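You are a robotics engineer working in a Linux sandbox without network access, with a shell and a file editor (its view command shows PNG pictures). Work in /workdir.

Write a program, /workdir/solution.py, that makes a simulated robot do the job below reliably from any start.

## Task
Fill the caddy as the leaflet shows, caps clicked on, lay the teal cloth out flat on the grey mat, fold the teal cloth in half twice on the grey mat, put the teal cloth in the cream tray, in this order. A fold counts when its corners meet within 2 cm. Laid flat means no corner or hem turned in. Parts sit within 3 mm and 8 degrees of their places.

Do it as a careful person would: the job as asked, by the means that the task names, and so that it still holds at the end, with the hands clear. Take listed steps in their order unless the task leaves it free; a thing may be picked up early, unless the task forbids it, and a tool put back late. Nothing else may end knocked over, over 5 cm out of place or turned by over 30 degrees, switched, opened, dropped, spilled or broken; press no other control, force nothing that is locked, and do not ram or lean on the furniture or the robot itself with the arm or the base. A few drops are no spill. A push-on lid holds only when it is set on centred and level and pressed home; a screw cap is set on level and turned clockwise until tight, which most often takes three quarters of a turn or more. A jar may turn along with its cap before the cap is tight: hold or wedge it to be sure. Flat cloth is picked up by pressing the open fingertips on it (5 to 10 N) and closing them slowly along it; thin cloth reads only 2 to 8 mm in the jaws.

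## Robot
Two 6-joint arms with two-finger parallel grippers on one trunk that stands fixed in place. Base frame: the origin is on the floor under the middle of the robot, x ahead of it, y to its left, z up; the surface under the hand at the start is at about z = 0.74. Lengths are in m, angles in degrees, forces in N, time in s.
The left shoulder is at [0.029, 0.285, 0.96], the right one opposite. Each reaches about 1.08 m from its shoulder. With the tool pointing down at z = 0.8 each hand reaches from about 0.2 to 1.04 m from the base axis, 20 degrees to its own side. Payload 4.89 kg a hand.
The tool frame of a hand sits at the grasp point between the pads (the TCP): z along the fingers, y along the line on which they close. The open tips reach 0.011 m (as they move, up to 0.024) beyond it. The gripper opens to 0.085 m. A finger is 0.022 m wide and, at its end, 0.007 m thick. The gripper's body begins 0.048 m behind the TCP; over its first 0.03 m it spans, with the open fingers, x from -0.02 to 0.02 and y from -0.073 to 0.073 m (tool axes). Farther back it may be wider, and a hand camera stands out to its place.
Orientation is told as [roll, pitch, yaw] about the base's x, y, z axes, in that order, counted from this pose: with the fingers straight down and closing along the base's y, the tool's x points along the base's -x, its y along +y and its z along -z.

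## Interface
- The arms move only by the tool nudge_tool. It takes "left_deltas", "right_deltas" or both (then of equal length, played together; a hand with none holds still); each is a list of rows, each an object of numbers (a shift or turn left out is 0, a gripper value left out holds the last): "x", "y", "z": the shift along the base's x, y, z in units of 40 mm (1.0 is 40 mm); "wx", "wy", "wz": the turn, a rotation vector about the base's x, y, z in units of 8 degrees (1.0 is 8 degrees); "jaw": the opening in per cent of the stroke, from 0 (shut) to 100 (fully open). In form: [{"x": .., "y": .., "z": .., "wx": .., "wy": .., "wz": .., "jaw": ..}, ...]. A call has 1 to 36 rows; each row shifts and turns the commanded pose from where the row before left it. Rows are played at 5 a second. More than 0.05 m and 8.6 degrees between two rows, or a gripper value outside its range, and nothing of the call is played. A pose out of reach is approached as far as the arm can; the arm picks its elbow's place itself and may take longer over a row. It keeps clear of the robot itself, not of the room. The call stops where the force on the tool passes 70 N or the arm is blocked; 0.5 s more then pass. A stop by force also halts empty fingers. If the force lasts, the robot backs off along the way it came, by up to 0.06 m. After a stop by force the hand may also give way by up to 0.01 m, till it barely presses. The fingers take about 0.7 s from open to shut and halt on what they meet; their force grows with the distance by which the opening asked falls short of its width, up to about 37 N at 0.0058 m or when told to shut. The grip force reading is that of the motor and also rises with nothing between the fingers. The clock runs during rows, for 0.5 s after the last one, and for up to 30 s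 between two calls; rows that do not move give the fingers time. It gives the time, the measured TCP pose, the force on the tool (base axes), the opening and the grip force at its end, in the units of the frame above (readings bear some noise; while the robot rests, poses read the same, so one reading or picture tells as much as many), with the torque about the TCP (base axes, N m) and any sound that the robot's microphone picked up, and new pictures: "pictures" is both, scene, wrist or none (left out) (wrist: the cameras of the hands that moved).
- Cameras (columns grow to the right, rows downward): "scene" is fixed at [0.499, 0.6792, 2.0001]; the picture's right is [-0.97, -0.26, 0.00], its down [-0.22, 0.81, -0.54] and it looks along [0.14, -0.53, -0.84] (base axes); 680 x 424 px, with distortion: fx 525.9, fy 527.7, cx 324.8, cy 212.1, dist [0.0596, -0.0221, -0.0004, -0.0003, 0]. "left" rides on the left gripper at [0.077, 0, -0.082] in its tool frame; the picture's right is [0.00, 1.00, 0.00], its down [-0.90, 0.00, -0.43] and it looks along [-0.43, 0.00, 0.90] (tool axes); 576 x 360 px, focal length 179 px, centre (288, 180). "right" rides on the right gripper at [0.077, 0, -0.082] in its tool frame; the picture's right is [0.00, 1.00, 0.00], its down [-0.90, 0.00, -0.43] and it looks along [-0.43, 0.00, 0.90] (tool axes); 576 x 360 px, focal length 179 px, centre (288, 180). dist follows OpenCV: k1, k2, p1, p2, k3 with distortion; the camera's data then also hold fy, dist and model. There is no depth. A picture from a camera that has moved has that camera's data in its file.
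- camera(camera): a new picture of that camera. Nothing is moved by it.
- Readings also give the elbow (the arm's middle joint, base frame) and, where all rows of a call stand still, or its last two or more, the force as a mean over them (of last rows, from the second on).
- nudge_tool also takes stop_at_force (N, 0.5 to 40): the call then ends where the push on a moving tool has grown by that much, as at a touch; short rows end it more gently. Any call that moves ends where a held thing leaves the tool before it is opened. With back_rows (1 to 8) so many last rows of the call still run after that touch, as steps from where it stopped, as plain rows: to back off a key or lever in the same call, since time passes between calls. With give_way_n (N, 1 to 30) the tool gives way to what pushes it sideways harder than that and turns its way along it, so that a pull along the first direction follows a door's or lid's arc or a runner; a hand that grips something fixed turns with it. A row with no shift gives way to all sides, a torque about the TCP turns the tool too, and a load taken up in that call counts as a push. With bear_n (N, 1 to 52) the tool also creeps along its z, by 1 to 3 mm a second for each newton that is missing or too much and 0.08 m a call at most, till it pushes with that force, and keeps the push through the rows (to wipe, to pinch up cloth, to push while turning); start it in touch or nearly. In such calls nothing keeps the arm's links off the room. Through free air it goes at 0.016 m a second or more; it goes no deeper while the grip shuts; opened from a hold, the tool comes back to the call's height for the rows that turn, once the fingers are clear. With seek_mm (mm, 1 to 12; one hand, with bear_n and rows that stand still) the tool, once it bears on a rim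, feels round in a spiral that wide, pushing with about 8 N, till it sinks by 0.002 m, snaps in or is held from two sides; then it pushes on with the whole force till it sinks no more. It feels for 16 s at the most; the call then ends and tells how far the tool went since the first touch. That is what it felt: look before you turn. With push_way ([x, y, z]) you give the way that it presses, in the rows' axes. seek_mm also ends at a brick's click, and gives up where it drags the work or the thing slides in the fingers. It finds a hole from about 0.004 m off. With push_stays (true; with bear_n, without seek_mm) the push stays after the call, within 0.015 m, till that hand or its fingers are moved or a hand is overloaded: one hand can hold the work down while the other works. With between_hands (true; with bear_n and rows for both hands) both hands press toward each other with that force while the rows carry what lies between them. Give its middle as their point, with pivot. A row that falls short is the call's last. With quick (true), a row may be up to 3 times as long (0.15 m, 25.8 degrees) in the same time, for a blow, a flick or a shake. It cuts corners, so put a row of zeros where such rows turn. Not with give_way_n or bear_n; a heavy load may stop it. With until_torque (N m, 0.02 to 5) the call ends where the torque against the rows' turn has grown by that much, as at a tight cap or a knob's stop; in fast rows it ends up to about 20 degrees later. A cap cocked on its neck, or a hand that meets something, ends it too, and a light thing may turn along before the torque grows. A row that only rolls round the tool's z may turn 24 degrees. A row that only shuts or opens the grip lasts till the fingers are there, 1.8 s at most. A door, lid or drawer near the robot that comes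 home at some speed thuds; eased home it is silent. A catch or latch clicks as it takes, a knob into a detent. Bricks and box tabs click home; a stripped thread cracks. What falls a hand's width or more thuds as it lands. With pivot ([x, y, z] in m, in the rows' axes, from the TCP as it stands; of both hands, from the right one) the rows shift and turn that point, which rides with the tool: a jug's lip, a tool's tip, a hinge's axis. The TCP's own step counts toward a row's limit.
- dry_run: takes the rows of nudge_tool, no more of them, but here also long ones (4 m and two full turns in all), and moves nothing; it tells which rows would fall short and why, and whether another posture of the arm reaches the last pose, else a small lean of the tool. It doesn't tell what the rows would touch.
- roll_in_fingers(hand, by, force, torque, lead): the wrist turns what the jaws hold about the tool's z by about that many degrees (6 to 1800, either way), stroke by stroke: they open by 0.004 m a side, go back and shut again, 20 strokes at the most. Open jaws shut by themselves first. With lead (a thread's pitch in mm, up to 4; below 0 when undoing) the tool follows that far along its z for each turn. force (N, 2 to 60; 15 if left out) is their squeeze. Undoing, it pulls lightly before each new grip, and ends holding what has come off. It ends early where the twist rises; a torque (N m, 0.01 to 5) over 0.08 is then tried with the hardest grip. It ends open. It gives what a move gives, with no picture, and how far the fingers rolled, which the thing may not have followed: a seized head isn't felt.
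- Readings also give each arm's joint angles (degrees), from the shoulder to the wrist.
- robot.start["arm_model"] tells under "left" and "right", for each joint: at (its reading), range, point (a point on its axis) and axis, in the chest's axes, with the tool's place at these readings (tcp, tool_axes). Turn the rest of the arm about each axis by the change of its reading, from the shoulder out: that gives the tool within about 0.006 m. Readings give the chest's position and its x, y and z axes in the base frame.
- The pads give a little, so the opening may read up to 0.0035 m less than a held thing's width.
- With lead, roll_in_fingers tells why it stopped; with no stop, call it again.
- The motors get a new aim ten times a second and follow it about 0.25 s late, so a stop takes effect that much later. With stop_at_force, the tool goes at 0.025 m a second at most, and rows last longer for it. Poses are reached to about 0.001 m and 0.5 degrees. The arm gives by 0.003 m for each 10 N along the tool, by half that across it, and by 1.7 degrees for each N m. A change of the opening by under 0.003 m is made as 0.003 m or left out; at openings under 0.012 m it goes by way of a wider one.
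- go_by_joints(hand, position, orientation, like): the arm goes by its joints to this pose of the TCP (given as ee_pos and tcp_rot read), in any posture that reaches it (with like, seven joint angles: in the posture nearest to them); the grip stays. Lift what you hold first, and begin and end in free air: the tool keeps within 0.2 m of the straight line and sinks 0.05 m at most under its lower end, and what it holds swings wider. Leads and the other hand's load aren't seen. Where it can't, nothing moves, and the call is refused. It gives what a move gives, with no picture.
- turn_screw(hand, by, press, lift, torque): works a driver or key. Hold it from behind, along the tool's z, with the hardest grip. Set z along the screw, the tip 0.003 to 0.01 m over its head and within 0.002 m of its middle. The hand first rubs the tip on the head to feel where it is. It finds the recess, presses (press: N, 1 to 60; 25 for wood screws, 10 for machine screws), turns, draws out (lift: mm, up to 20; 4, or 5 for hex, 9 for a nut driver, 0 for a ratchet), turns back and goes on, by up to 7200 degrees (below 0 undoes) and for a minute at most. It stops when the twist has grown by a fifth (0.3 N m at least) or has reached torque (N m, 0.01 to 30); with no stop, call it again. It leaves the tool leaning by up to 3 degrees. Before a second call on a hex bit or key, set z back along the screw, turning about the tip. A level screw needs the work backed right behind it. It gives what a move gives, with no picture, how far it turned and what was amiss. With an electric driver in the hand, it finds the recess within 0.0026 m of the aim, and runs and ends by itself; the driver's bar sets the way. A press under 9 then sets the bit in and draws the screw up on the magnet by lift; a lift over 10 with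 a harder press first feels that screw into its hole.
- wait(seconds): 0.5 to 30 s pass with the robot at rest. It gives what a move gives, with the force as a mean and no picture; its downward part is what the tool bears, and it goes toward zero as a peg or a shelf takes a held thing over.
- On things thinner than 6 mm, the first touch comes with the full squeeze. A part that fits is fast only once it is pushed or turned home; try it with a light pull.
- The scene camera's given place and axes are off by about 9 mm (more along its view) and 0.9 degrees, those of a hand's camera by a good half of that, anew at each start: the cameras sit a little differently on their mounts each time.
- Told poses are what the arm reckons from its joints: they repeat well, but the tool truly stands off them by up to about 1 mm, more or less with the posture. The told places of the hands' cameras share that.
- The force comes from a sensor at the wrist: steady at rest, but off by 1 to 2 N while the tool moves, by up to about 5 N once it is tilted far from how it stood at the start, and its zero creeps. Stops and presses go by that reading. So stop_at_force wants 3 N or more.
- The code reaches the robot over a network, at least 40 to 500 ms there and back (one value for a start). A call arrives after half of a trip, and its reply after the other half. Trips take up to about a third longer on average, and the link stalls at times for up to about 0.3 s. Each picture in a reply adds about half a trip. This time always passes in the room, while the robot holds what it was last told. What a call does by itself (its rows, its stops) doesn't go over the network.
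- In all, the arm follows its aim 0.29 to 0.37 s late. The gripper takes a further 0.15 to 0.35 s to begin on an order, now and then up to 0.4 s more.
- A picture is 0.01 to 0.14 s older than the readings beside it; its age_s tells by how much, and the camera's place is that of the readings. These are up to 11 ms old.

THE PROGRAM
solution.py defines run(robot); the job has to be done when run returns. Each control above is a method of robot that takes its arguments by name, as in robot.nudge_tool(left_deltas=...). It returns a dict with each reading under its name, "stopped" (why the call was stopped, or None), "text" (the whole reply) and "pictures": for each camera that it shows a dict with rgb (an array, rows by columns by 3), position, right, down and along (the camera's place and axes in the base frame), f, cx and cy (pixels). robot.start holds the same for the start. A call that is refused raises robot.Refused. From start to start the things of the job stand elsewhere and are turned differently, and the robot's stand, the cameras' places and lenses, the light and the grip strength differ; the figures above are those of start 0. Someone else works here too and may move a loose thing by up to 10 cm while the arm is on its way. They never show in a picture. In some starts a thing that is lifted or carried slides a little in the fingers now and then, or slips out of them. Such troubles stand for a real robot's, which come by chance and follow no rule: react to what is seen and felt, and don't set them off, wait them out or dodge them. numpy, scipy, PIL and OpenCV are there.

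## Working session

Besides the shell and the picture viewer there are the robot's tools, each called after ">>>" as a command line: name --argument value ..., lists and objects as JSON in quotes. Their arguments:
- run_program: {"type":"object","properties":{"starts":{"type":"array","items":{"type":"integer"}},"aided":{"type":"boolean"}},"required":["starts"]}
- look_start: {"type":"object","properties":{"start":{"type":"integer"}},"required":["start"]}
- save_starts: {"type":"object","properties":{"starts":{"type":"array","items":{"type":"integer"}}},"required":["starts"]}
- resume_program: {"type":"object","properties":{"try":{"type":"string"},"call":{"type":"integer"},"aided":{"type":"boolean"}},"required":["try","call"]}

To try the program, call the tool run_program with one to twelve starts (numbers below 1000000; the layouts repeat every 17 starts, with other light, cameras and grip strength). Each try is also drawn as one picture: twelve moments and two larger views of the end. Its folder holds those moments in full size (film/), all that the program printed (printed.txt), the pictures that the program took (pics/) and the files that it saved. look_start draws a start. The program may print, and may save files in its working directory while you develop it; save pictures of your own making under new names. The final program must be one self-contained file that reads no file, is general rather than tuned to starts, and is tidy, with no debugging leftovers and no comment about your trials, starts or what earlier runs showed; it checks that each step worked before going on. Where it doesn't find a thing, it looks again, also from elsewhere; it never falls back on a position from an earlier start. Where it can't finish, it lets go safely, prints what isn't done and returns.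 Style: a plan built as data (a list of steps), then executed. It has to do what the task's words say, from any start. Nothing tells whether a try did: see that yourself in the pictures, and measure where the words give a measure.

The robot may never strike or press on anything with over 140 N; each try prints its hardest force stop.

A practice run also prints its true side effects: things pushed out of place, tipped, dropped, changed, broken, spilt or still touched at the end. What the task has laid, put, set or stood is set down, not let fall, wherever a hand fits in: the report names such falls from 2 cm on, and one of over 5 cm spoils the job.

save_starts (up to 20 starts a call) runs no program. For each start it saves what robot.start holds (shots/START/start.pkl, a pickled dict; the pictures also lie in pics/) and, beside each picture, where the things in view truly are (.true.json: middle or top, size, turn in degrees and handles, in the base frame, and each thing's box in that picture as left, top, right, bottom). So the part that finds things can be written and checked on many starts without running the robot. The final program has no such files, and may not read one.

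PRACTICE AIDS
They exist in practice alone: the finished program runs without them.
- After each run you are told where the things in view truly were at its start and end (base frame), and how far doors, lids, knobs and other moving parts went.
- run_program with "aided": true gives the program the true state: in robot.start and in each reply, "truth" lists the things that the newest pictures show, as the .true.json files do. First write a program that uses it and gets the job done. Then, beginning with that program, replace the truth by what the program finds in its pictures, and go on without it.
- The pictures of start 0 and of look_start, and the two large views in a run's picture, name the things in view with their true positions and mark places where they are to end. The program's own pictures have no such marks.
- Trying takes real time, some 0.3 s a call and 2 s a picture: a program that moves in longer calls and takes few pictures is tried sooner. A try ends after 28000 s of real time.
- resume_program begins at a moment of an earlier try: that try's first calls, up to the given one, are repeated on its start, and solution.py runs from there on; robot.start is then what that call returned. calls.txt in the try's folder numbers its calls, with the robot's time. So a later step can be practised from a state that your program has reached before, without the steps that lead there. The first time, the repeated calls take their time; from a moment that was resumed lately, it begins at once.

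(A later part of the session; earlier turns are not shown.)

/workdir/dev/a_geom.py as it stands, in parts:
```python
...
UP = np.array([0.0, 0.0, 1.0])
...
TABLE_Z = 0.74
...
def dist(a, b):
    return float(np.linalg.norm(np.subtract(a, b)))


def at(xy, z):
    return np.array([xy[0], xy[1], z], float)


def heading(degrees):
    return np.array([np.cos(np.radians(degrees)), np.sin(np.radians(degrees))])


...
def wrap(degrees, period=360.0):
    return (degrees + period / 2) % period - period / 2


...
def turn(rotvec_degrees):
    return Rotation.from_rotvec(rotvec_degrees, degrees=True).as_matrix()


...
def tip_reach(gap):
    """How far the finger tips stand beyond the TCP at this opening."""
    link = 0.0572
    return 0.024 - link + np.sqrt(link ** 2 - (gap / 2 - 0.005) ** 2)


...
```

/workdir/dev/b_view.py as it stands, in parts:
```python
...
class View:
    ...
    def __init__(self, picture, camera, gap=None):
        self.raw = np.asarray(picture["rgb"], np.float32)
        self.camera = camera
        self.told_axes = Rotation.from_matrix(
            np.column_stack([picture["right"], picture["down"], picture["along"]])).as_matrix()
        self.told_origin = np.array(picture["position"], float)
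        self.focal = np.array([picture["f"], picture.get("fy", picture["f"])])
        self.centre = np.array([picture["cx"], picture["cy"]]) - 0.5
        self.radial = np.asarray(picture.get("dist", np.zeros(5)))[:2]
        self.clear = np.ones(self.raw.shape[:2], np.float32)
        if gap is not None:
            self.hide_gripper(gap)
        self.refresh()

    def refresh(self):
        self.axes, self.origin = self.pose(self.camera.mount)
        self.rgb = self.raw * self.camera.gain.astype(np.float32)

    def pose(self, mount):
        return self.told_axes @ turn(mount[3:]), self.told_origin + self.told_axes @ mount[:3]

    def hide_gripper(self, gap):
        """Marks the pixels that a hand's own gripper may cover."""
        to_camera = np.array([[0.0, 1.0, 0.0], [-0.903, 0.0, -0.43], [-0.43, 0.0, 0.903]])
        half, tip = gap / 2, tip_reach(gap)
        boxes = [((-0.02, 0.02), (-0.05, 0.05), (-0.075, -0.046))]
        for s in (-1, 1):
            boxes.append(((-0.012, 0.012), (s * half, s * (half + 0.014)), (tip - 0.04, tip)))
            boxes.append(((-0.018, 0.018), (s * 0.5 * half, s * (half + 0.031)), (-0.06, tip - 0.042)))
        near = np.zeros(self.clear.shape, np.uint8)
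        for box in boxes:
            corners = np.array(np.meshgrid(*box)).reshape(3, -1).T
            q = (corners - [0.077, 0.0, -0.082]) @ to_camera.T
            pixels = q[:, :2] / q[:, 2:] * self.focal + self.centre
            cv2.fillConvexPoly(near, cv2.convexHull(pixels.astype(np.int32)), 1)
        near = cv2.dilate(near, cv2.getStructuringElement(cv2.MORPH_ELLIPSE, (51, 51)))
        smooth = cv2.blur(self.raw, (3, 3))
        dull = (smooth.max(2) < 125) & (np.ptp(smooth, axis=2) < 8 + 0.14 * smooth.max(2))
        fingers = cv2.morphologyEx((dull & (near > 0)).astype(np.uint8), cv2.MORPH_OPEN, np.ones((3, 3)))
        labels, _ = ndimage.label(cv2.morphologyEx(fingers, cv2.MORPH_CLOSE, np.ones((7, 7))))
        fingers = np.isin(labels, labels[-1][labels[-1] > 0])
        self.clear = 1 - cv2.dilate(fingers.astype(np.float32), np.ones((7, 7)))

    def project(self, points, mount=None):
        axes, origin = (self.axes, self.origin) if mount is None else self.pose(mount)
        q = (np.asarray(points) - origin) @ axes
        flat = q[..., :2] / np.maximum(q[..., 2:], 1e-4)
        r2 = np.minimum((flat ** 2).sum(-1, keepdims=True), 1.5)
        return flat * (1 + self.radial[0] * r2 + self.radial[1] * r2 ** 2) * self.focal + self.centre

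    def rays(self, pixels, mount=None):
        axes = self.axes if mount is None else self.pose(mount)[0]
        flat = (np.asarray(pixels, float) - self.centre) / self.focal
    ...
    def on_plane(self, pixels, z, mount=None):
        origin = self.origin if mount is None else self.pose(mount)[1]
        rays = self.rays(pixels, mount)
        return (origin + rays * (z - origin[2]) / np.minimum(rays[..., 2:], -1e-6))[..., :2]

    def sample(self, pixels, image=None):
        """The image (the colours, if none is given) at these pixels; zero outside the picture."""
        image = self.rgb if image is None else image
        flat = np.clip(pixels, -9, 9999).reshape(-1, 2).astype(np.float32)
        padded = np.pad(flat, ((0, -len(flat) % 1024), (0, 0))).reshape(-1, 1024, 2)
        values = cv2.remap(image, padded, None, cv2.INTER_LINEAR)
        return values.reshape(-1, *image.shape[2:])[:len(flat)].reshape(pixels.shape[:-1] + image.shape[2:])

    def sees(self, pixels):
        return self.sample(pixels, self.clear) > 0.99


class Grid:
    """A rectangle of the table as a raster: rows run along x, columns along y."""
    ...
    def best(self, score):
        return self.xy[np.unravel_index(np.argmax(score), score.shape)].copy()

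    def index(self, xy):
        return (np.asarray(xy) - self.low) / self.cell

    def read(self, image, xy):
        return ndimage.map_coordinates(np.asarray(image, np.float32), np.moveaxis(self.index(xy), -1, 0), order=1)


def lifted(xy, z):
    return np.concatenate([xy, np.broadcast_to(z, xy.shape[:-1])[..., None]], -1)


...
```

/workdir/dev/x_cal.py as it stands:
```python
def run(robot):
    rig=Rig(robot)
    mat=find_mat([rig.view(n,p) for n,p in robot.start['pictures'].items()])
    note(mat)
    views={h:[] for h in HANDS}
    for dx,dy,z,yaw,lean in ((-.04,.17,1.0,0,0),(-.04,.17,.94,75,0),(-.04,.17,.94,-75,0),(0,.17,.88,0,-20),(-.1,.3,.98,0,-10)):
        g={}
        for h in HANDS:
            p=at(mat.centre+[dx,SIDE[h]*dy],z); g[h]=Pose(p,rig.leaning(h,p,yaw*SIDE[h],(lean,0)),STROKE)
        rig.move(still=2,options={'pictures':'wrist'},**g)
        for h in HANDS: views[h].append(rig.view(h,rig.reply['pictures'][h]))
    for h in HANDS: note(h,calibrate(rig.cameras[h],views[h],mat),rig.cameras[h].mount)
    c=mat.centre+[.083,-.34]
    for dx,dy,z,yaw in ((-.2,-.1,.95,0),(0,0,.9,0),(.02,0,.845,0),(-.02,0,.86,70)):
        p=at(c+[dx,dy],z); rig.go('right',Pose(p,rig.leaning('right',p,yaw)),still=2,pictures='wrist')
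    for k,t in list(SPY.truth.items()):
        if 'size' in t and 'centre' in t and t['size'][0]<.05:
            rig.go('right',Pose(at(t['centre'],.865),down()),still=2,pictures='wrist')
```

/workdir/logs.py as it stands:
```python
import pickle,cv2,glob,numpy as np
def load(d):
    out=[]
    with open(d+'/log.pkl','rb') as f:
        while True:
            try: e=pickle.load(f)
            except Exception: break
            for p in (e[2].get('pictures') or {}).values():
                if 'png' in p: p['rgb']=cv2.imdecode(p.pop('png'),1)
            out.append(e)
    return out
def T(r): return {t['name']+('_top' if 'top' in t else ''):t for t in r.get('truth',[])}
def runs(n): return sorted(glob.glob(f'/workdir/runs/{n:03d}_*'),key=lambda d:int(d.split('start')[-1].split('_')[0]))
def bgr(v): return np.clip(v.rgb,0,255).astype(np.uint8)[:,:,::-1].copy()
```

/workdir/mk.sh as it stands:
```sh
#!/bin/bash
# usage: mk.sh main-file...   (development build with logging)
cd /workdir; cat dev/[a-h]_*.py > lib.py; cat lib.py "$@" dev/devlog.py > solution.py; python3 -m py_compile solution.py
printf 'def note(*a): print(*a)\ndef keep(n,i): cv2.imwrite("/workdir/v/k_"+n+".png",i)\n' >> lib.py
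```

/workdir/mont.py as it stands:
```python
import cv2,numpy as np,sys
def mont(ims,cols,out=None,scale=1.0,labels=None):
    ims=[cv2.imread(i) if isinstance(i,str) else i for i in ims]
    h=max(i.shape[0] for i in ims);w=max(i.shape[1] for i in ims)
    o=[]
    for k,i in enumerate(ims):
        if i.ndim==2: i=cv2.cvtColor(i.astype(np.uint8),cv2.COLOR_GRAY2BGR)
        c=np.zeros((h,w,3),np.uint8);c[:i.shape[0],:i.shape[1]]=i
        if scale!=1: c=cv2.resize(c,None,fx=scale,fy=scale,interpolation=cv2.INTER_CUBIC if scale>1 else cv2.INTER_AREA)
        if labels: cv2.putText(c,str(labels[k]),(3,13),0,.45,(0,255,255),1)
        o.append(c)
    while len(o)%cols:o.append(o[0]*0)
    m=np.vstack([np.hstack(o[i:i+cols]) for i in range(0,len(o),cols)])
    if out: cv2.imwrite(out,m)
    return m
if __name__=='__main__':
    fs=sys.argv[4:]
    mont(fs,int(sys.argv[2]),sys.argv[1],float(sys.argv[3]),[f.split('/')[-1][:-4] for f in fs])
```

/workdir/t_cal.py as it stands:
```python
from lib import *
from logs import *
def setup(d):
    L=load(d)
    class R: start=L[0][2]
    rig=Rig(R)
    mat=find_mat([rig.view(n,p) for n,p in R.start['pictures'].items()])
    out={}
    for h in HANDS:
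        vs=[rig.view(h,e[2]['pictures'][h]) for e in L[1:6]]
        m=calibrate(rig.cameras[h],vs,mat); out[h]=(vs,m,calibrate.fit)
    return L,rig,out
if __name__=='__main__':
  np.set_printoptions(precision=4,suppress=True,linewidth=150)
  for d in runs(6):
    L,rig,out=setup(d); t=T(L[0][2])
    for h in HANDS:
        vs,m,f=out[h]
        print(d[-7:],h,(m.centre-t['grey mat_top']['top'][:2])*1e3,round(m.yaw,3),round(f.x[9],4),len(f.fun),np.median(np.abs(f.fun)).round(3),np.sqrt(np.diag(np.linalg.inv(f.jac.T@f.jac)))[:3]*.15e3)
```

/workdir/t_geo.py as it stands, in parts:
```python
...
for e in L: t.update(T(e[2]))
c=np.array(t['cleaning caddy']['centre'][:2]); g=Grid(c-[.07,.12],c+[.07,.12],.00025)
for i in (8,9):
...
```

View /workdir/v/a.png

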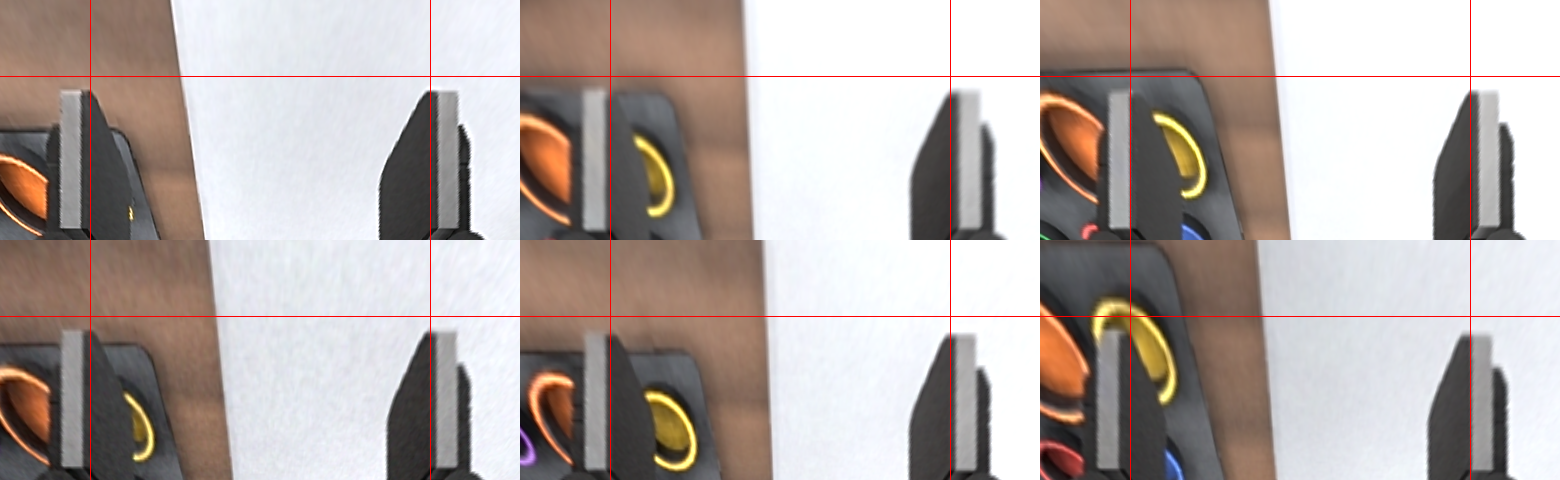

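View /workdir/v/b.png

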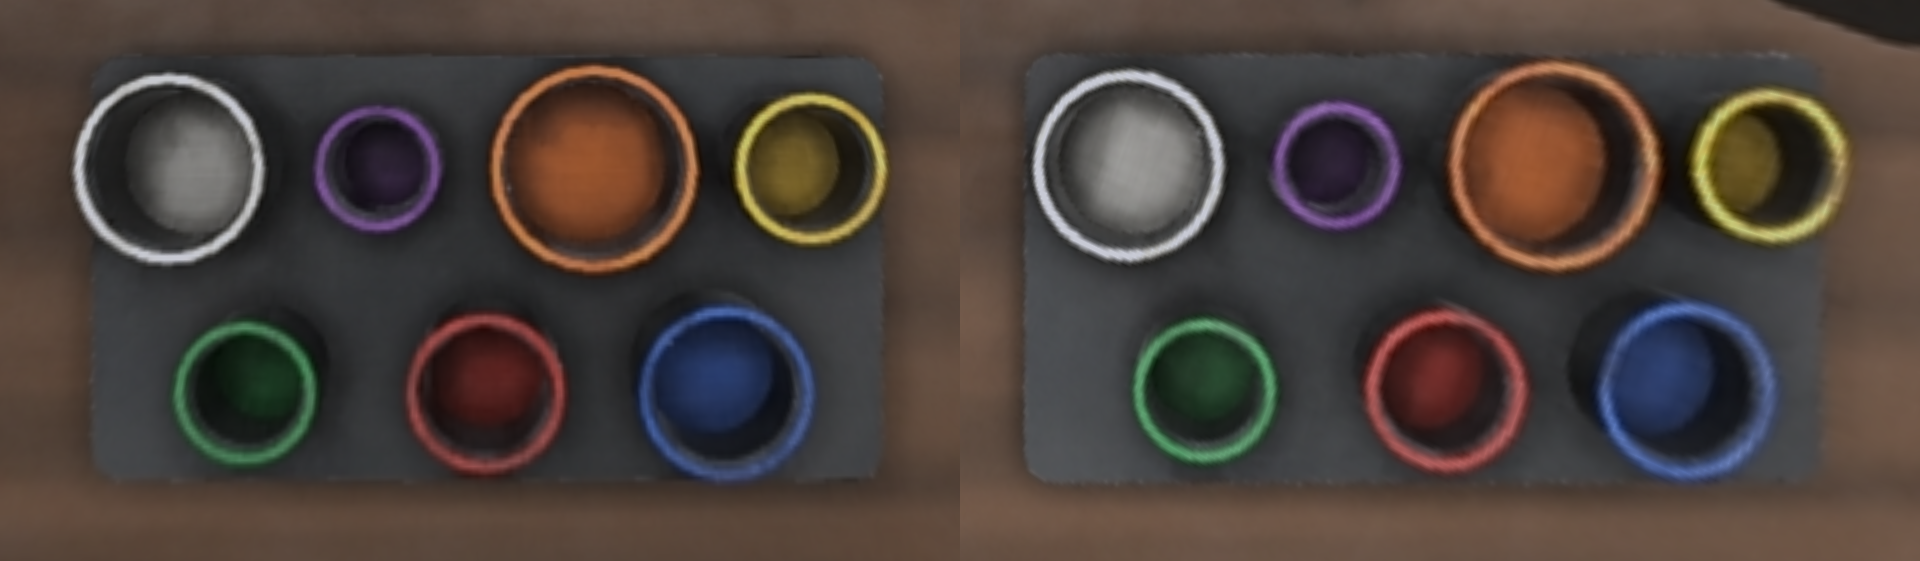

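View /workdir/v/c.png

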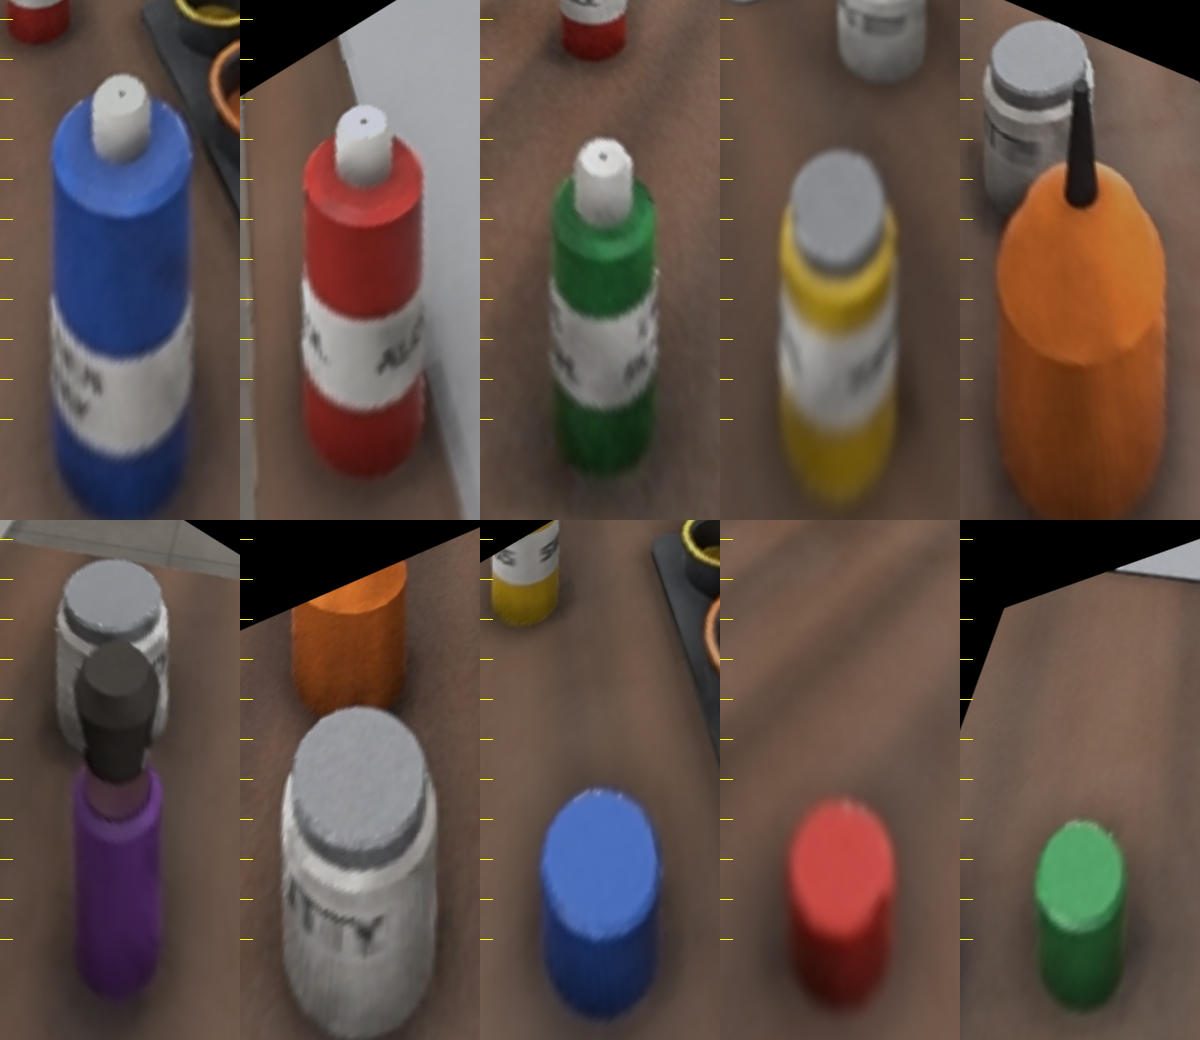

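```bash
cd /workdir; python3 - <<'E'
import re
s=open('dev/b_view.py').read()
a=s.index('    def hide_gripper'); b=s.index('    def project(')
s=s[:a]+'''    def hide_gripper(self, gap):
        """Marks the pixels that a hand's own gripper may cover."""
        to_camera = np.array([[0.0, 1.0, 0.0], [-0.903, 0.0, -0.43], [-0.43, 0.0, 0.903]])
        half, tip, mount = gap / 2, tip_reach(gap), self.camera.mount
        boxes = [((-0.022, 0.022), (-0.04, 0.04), (-0.075, -0.046))]
        for s in (-1, 1):
            boxes.append(((-0.011, 0.011), (s * half, s * (half + 0.007)), (tip - 0.04, tip - 0.003)))
            boxes.append(((-0.008, 0.008), (s * half, s * (half + 0.014)), (tip - 0.04, tip - 0.012)))
            boxes.append(((-0.014, 0.014), (s * 0.7 * half, s * (half + 0.028)), (-0.06, tip - 0.041)))
        covered = np.zeros(self.raw.shape[:2], np.uint8)
        for box in boxes:
            corners = np.array(np.meshgrid(*box)).reshape(3, -1).T
            q = ((corners - [0.077, 0.0, -0.082]) @ to_camera.T - mount[:3]) @ turn(mount[3:])
            pixels = q[:, :2] / q[:, 2:] * self.focal + self.centre
            cv2.fillConvexPoly(covered, cv2.convexHull(np.round(pixels).astype(np.int32)), 1)
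        self.clear = 1 - cv2.dilate(covered, disc(3 if mount.any() else 18)).astype(np.float32)

    def colour(self, name):
        """How surely each pixel has this colour, from 0 to 1."""
        if name not in self.colours:
            hue, saturation, value = cv2.split(cv2.cvtColor(cv2.GaussianBlur(self.rgb, (0, 0), 0.5), cv2.COLOR_RGB2HSV))
            if name == "pale":
                likeness = ramp(saturation, 0.26, 0.14) * ramp(value, 70, 100)
            else:
                middle, width, least = HUES[name]
                likeness = (ramp(np.abs(wrap(hue - middle)), 1.3 * width, 0.7 * width)
                            * ramp(saturation, least - 0.09, least + 0.09) * ramp(saturation * value, 8, 20))
            self.colours[name] = likeness.astype(np.float32)
        return self.colours[name]

'''+s[b:]
s=s.replace('''        self.clear = np.ones(self.raw.shape[:2], np.float32)
        if gap is not None:
            self.hide_gripper(gap)
        self.refresh()
''','''        self.gap = gap
        self.clear = np.ones(self.raw.shape[:2], np.float32)
        self.refresh()
''').replace('''astype(np.float32)

    def pose''','''astype(np.float32)
        self.colours = {}
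        if self.gap is not None:
            self.hide_gripper(self.gap)

    def pose''').replace('''166.0])

''','''166.0])
# Hue, half its range, and the saturation from which it counts.
HUES = {"red": (0, 12, 0.5), "orange": (24, 12, 0.58), "yellow": (50, 15, 0.48), "green": (128, 32, 0.3),
        "teal": (182, 24, 0.27), "blue": (222, 20, 0.36), "purple": (278, 32, 0.3)}


def ramp(value, zero, one):
    return np.clip((value - zero) / (one - zero), 0, 1)


def disc(radius):
    y, x = np.mgrid[-int(radius):int(radius) + 1, -int(radius):int(radius) + 1]
    return (np.hypot(x, y) <= radius).astype(np.uint8)

''',1)
open('dev/b_view.py','w').write(s)
E
cat > dev/d_parts.py <<'E'
# ---------------------------------------------------------------- finding the caddy and its parts

# A part is round. Its bands run from the top down, in mm: (colour, upper height, radius, lower height, radius).
# grip is the height at which the finger tips take it, and socket the colour of its place in the caddy.
Part = namedtuple("Part", "name socket radius height grip bands")


def part(name, socket, grip, *bands):
    return Part(name, socket, max(max(b[2], b[4]) for b in bands) / 1000, bands[0][1] / 1000, grip / 1000, bands)


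def bottle(name, colour, radius, height):
    return part(name, colour, height - 38, ("pale", height, 7, height - 13, 7),
                (colour, height - 13, radius - 3, height - 15.5, radius), (colour, height - 15.5, radius, 36, radius),
                ("pale", 36, radius, 15, radius), (colour, 15, radius, 0, radius))


def cap(colour, radius):
    return part(colour + " cap", colour, 4, (colour, 20, radius, 0, radius))


BOTTLES = {"green": bottle("lens polish bottle", "green", 13, 65), "red": bottle("alcohol bottle", "red", 15, 73),
           "blue": bottle("screen spray bottle", "blue", 17, 83)}
CAPS = {"green": cap("green", 11), "red": cap("red", 13), "blue": cap("blue", 15)}
TOOLS = [
    part("putty pot", "pale", 22, ("pale", 42, 16, 35, 16), ("pale", 35, 16, 32, 19), ("pale", 32, 19, 0, 19)),
    part("lens brush", "purple", 23, (None, 69, 8, 62, 10), (None, 62, 10, 42, 7.5), ("purple", 42, 9, 39, 11),
         ("purple", 39, 11, 0, 11)),
    part("air blower", "orange", 23, (None, 82, 2, 54, 4), ("orange", 54, 11, 40, 21), ("orange", 40, 21, 0, 21)),
    part("swab tube", "yellow", 25, ("pale", 54, 11.5, 47, 11.5), ("yellow", 47, 11.5, 44, 14),
         ("yellow", 44, 14, 37, 14), ("pale", 37, 14, 16, 14), ("yellow", 16, 14, 0, 14))]
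PARTS = [*BOTTLES.values(), *CAPS.values(), *TOOLS]

# Sockets by colour: the place in the caddy's own axes and the radius of the coloured rim.
SOCKETS = {"pale": (-0.028, -0.079, 0.0225), "purple": (-0.028, -0.027, 0.0145), "orange": (-0.028, 0.027, 0.0245),
           "yellow": (-0.028, 0.081, 0.0175), "green": (0.028, -0.06, 0.0165), "red": (0.028, 0.0, 0.0185),
           "blue": (0.028, 0.06, 0.0205)}
CADDY_HALF = np.array([0.058, 0.108])
RIM_Z, SOCKET_FLOOR_Z = TABLE_Z + 0.02, TABLE_Z + 0.004


class Caddy(namedtuple("Caddy", "centre yaw")):
    def socket(self, colour):
        x, y, _ = SOCKETS[colour]
        return self.centre + x * heading(self.yaw) + y * heading(self.yaw + 90)

    def covers(self, xy, margin=0.0):
        local = (xy - self.centre) @ np.array([heading(self.yaw), heading(self.yaw + 90)]).T
        return np.all(np.abs(local) < CADDY_HALF + margin, -1)


def overhead(views, grid, colour, z):
    """A colour's likeness on the level z, averaged over the views that see each cell."""
    total, count = 0.0, 0.0
    for view in views:
        pixels = grid.pixels(view, z)
        seen = view.sees(pixels)
        total, count = total + view.sample(pixels, view.colour(colour)) * seen, count + seen
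    return (total / np.maximum(count, 1)).astype(np.float32)


def ring_mean(image, grid, inner, outer):
    reach = int(outer / grid.cell) + 1
    radius = np.hypot(*np.mgrid[-reach:reach + 1, -reach:reach + 1]) * grid.cell
    kernel = ((radius >= inner) & (radius <= outer)).astype(np.float32)
    return cv2.filter2D(image, -1, kernel / kernel.sum(), borderType=cv2.BORDER_CONSTANT)


def find_caddy(views, grid):
    """The caddy, roughly: where the rims of all colours stand in their pattern."""
    rims = {}
    for colour, (_, _, radius) in SOCKETS.items():
        image = overhead(views, grid, colour, RIM_Z)
        rims[colour] = (ring_mean(image, grid, radius - 0.003, radius + 0.002)
                        - ring_mean(image, grid, radius + 0.004, radius + 0.008))
    found = []
    for yaw in np.arange(-180, 180, 3.0):
        origin = Caddy(np.zeros(2), yaw)
        score = sum(ndimage.shift(rim, -np.round(origin.socket(colour) / grid.cell), order=0)
                    for colour, rim in rims.items()) / len(rims)
        found.append((score.max(), yaw, grid.best(score)))
    score, yaw, centre = max(found, key=lambda f: f[0])
    find_caddy.score = score  #DEV
    return Caddy(centre, yaw) if score > 0.13 else None


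def fit_caddy(view, caddy):
    """The caddy's exact place from the rims in a close view; None if they aren't about where they were."""
    angles = np.arange(0, 360, 7.5)
    spokes = np.column_stack([np.cos(np.radians(angles)), np.sin(np.radians(angles))])
    bright = view.rgb.max(2)
    values = np.r_[caddy.centre, caddy.yaw]
    for reach, tolerance in ((0.007, 0.0015), (0.003, 0.0005), (0.0025, 0.0003)):
        now, steps, marks = Caddy(values[:2], values[2]), np.linspace(-reach, reach, 29), {}
        for colour, (_, _, radius) in SOCKETS.items():
            def pixels(offset):
                points = now.socket(colour) + spokes[:, None] * (radius + steps + offset)[:, None]
                return view.project(lifted(points, RIM_Z))
            middle = pixels(0)
            ridge = view.sample(middle, bright) - np.maximum(*(view.sample(pixels(o), bright) for o in (-0.003, 0.003)))
            ridge = ridge * (view.sample(middle, view.colour(colour)) > 0.3) * view.sees(middle)
            weight = np.clip(ridge - 0.5 * ridge.max(1, keepdims=True), 0, None) + 1e-9
            points = now.socket(colour) + spokes * (radius + weight @ steps / weight.sum(1))[:, None]
            marks[colour] = points[ridge.max(1) > 15]

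        def misfit(v):
            return np.concatenate([np.linalg.norm(points - Caddy(v[:2], v[2]).socket(colour), axis=1) - SOCKETS[colour][2]
                                   for colour, points in marks.items()])

        if sum(map(len, marks.values())) < 40:
            return None
        fit = least_squares(misfit, values, loss="cauchy", f_scale=tolerance, x_scale=[0.001, 0.001, 1])
        values = fit.x
    fit_caddy.fit = fit; fit_caddy.marks = marks  #DEV
    return Caddy(values[:2], values[2]) if np.sum(np.abs(fit.fun) < 0.0007) >= 45 else None


def draw_part(view, thing, foot):
    """How the part would look standing there: the picture's window, its colours in it, and the rim around it."""
    box = np.array(np.meshgrid([-1, 1], [-1, 1], [0, 1])).reshape(3, -1).T
    corners = view.project(foot + box * [thing.radius + 0.007, thing.radius + 0.007, thing.height])
    low, high = np.floor(corners.min(0)).astype(int), np.ceil(corners.max(0)).astype(int)
    if np.any(high - low > 260):
        return None
    fine = (np.stack(np.meshgrid(np.arange(2 * (high[0] - low[0])), np.arange(2 * (high[1] - low[1]))), -1) - 0.5) / 2
    rays = view.rays(low + fine)
    slope = (rays[..., :2] / np.minimum(rays[..., 2:], -1e-3)).astype(np.float32)
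    free, nearest, layers = np.ones(fine.shape[:2], bool), np.inf, {}
    for colour, top, top_radius, bottom, bottom_radius in thing.bands:
        gap = np.inf
        for share in np.linspace(0, 1, int(top - bottom) // 2 + 2):
            z = foot[2] + (top + share * (bottom - top)) / 1000
            offset = slope * np.float32(z - view.origin[2]) + (view.origin[:2] - foot[:2]).astype(np.float32)
            gap = np.minimum(gap, np.hypot(offset[..., 0], offset[..., 1])
                             - np.float32(top_radius + share * (bottom_radius - top_radius)) / 1000)
        if colour:
            layers[colour] = layers.get(colour, False) | (free & (gap < 0))
        free, nearest = free & (gap >= 0), np.minimum(nearest, gap)

    def shrink(mask):
        return cv2.resize(mask.astype(np.float32), tuple(high - low), interpolation=cv2.INTER_AREA)

    return low, {colour: shrink(mask) for colour, mask in layers.items()}, shrink(nearest < 0.005)


def match_part(view, thing, foot, reach):
    """Shifts the part's drawing by up to reach pixels to where it fits best: the new foot and the fit, 0 to 1."""
    drawn = draw_part(view, thing, foot)
    if drawn is None:
        return foot, None
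    low, layers, near = drawn
    window = np.stack(np.meshgrid(np.arange(-reach, near.shape[1] + reach), np.arange(-reach, near.shape[0] + reach)), -1)
    seen = view.sample(window + low, view.clear)
    body = sum(layers.values())
    if cv2.matchTemplate(seen, body, cv2.TM_CCORR)[reach, reach] < 0.6 * body.sum():
        return foot, None
    score, weights = 0.0, 0.0
    for colour, layer in layers.items():
        image = view.sample(window + low, view.colour(colour)) * seen
        region = near if colour != "pale" or len(layers) == 1 else body
        weight = np.sqrt(layer.sum()) * (0.7 if colour == "pale" else 1.0)
        both = cv2.matchTemplate(image, layer, cv2.TM_CCORR)
        either = cv2.matchTemplate(image, region, cv2.TM_CCORR) + cv2.matchTemplate(seen, layer, cv2.TM_CCORR)
        score, weights = score + weight * 2 * both / (either + 1), weights + weight
    score = score / weights
    row, column = np.unravel_index(np.argmax(score), score.shape)
    shift = np.array([column, row], float) - reach
    for axis, line, k in ((0, score[row], column), (1, score[:, column], row)):
        if 0 < k < 2 * reach:
            shift[axis] += 0.5 * (line[k - 1] - line[k + 1]) / min(line[k - 1] - 2 * line[k] + line[k + 1], -1e-9)
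    level = foot + 0.7 * thing.height * UP
    return at(view.on_plane(view.project(level) + shift, level[2]), foot[2]), float(score.max())


def fit_part(view, thing, foot, reach=8):
    for pixels in (reach, 2, 1):
        foot, quality = match_part(view, thing, foot, pixels)
        if quality is None:
            return foot, 0.0
    return foot, quality


def find_part(views, grid, thing, allowed):
    """The place, among the allowed cells, that looks most like the part standing on the table, and how much so."""
    coloured = [band for band in thing.bands if band[0]]
    score = 0.0
    for colour in dict.fromkeys(band[0] for band in coloured):
        _, top, _, _, radius = next(band for band in coloured if band[0] == colour)
        image = overhead(views, grid, colour, TABLE_Z + top / 1000)
        score = score + (ring_mean(image, grid, 0, radius / 1000)
                         - 0.7 * ring_mean(image, grid, radius / 1000 + 0.004, radius / 1000 + 0.01))
    score, found = score * allowed, []
    for _ in range(4):
        xy = grid.best(score)
        score[np.linalg.norm(grid.xy - xy, axis=-1) < 0.015] = 0
        fits = [fit for fit in (match_part(view, thing, at(xy, TABLE_Z), 3) for view in views) if fit[1] is not None]
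        if fits:
            quality = np.array([q for _, q in fits])
            found.append((quality.sum() / (len(fits) + 0.15), np.median([foot[:2] for foot, _ in fits], 0)))
    return max(found, key=lambda f: f[0])[::-1] if found else (None, 0.0)


E
./mk.sh dev/x_cal.py; cat > t_parts.py <<'E'
from t_cal import *
import time
from mont import mont
np.set_printoptions(precision=1,suppress=True,linewidth=170)
def tn(n): return {'putty pot':'cleaning putty pot'}.get(n,n.replace(' cap',' bottle cap'))
ims=[]
for d in runs(6):
    L,rig,out=setup(d); t={}
    for e in L: t.update(T(e[2]))
    def V(i): rig.reply=L[i][2]; return rig.view('right',L[i][2]['pictures']['right'])
    mat=out['right'][1]; g=Grid(mat.centre+[-.3,-.75],mat.centre+[.25,.1],.002)
    vs=[V(5),V(6),V(7)]
    t0=time.time(); c=find_caddy(vs,g); tc=np.array(t['cleaning caddy']['centre'][:2])
    print(d[-7:],(c.centre-tc)*1e3,c.yaw,round(find_caddy.score,2),round(time.time()-t0,1),end=' | ')
    for i in (7,8,9,6):
        f=fit_caddy(V(i),c); print((f.centre-tc)*1e3,round(f.yaw,2),(np.abs(fit_caddy.fit.fun)<.0007).sum(),round(np.median(fit_caddy.fit.fun)*1e3,2),end=' | ')
    print()
    t0=time.time();o=''
    for p in PARTS:
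        xy,q=find_part(vs,g,p,~c.covers(g.xy)); tp=np.array(t[tn(p.name)]['centre'][:2])
        cl=sorted([V(i) for i in range(10,20)],key=lambda v:dist(v.origin[:2],tp))[:2]
        o+=f"   {p.name[:10]} {dist(xy,tp)*1e3:.0f} {q:.2f}"
        for v in cl[:1]:
            f,q=fit_part(v,p,at(xy,TABLE_Z)); o+=f" {(f[:2]-tp)*1e3} {q:.2f}"
    print(o,round(time.time()-t0,1))
    v=V(6); im=bgr(v); im[v.clear<1]//=2; im[v.clear<1,2]+=60; ims.append(im)
mont(ims,3,'v/a.png')
E
python3 t_parts.py
```

```text
_start1 [-2.3 -0.4] 0.0 0.47 0.9 | [-2.4 -0.4] -0.09 259 -0.21 | [-2.5 -0.3] -0.05 303 -0.15 | [-2.2 -0.6] -0.14 273 -0.12 | [-1.8 -0.6] -0.22 151 -0.31 | 
   lens polis 1 0.81 [-1.2  0.4] 0.92   alcohol bo 1 0.81 [-2.  -0.7] 0.88   screen spr 2 0.85 [-2.2 -0.2] 0.91   green cap 2 0.86 [-1.8 -0.4] 0.96   red cap 2 0.79 [-1.4  0.2] 0.92   blue cap 1 0.88 [-1.  -0.2] 0.98   putty pot 0 0.90 [-0.6 -0.6] 0.97   lens brush 12 0.42 [-0.9  1.6] 0.88   air blower 5 0.82 [-1.1  0.2] 0.95   swab tube 2 0.77 [-1.1  0.4] 0.78 2.2
_start7 [-1.1  1. ] 0.0 0.58 0.8 | [-1.1  0.2] -0.0 254 -0.22 | [-1.   0.2] 0.04 306 -0.1 | [-1.1  0.4] 0.06 260 -0.17 | [0.1 0.8] -0.12 126 -0.33 | 
   lens polis 1 0.69 [-0.4  0.4] 0.87   alcohol bo 1 0.79 [0.  1.3] 0.89   screen spr 0 0.81 [-0.7  0.7] 0.95   green cap 1 0.87 [1.  0.1] 0.95   red cap 0 0.79 [-0.2 -0. ] 0.89   blue cap 1 0.88 [-0.7 -0.4] 0.96   putty pot 2 0.84 [0.5 0.9] 0.92   lens brush 8 0.54 [-0.2  0.5] 0.94   air blower 1 0.88 [0.5 0.2] 0.94   swab tube 1 0.64 [-0.1  0.7] 0.74 1.9
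start15 [-0.1  1.5] 0.0 0.55 0.9 | [0.4 1. ] -0.12 260 -0.17 | [0.  1.4] -0.03 318 -0.11 | [-0.5  1.2] -0.09 265 -0.11 | [0.8 1.4] -0.21 134 -0.29 | 
   lens polis 2 0.75 [0.3 1.7] 0.88   alcohol bo 1 0.75 [1.  1.3] 0.91   screen spr 1 0.84 [0.4 0.9] 0.96   green cap 2 0.84 [0.6 1. ] 0.96   red cap 2 0.84 [0.9 1. ] 0.94   blue cap 1 0.90 [0.6 1.4] 0.97   putty pot 2 0.85 [ 0.9 -1.4] 0.00   lens brush 9 0.49 [1.9 0.6] 0.92   air blower 7 0.78 [1.4 0.5] 0.95   swab tube 1 0.79 [1. 1.] 0.86 2.1
start16 [-1.5  0. ] 0.0 0.55 0.9 | [-1.1 -0.1] -0.06 265 -0.18 | [-1.4 -0.2] -0.06 291 -0.12 | [-1.4 -0.2] -0.03 268 -0.15 | [-0.3  0.1] -0.01 133 -0.3 | 
   lens polis 1 0.75 [ 0.6 -0.4] 0.88   alcohol bo 0 0.83 [0.2 0.2] 0.90   screen spr 2 0.84 [0.4 0.1] 0.93   green cap 1 0.85 [-1.2  0.5] 0.94   red cap 1 0.82 [-1.4 -0.7] 0.93   blue cap 1 0.89 [-0.4 -0.2] 0.95   putty pot 1 0.90 [ 0.1 -0.2] 0.97   lens brush 8 0.68 [ 0.4 -0.4] 0.94   air blower 1 0.86 [-0.4 -0.1] 0.95   swab tube 2 0.81 [-0.4 -0.6] 0.76 2.0
start30 [-1.6  0.1] 0.0 0.6 0.9 | [-1.1  0.5] -0.2 303 -0.2 | [-1.5  0.4] -0.14 331 -0.16 | [-1.8  0.6] -0.18 314 -0.19 | [-1.1  0.1] -0.31 134 -0.31 | 
   lens polis 0 0.71 [-0.8  0.8] 0.88   alcohol bo 1 0.82 [-0.3  0.4] 0.88   screen spr 2 0.84 [-0.1  0.9] 0.94   green cap 1 0.87 [-1.5 -0.2] 0.94   red cap 1 0.85 [-0.2  1.2] 0.92   blue cap 1 0.90 [-0.   0.5] 0.96   putty pot 358 0.76 [-199.5  296.9] 0.00   lens brush 2 0.81 [-9.1 -7.4] 0.00   air blower 2 0.86 [-0.6  1. ] 0.96   swab tube 1 0.77 [-0.4  0.1] 0.86 1.9
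start40 [-0.4 -2.1] 0.0 0.5 0.9 | [-1.1 -2.1] -0.36 260 -0.19 | [-1.2 -2.1] -0.22 259 -0.15 | [-0.7 -1.9] -0.18 244 -0.18 | [-0.2 -2.2] -0.45 138 -0.21 | 
   lens polis 2 0.72 [-0.1 -1.6] 0.89   alcohol bo 2 0.80 [ 0.8 -2.7] 0.90   screen spr 2 0.84 [ 0.6 -2.4] 0.92   green cap 2 0.85 [ 0.4 -2.4] 0.96   red cap 3 0.82 [-1.  -1.7] 0.96   blue cap 2 0.89 [-1.  -2.1] 0.97   putty pot 5 0.86 [-2.1 -1.3] 0.96   lens brush 8 0.58 [-1.1 -3. ] 0.94   air blower 0 0.85 [ 0.1 -0.1] 0.00   swab tube 4 0.82 [-1.1 -2.4] 0.86 1.8
```

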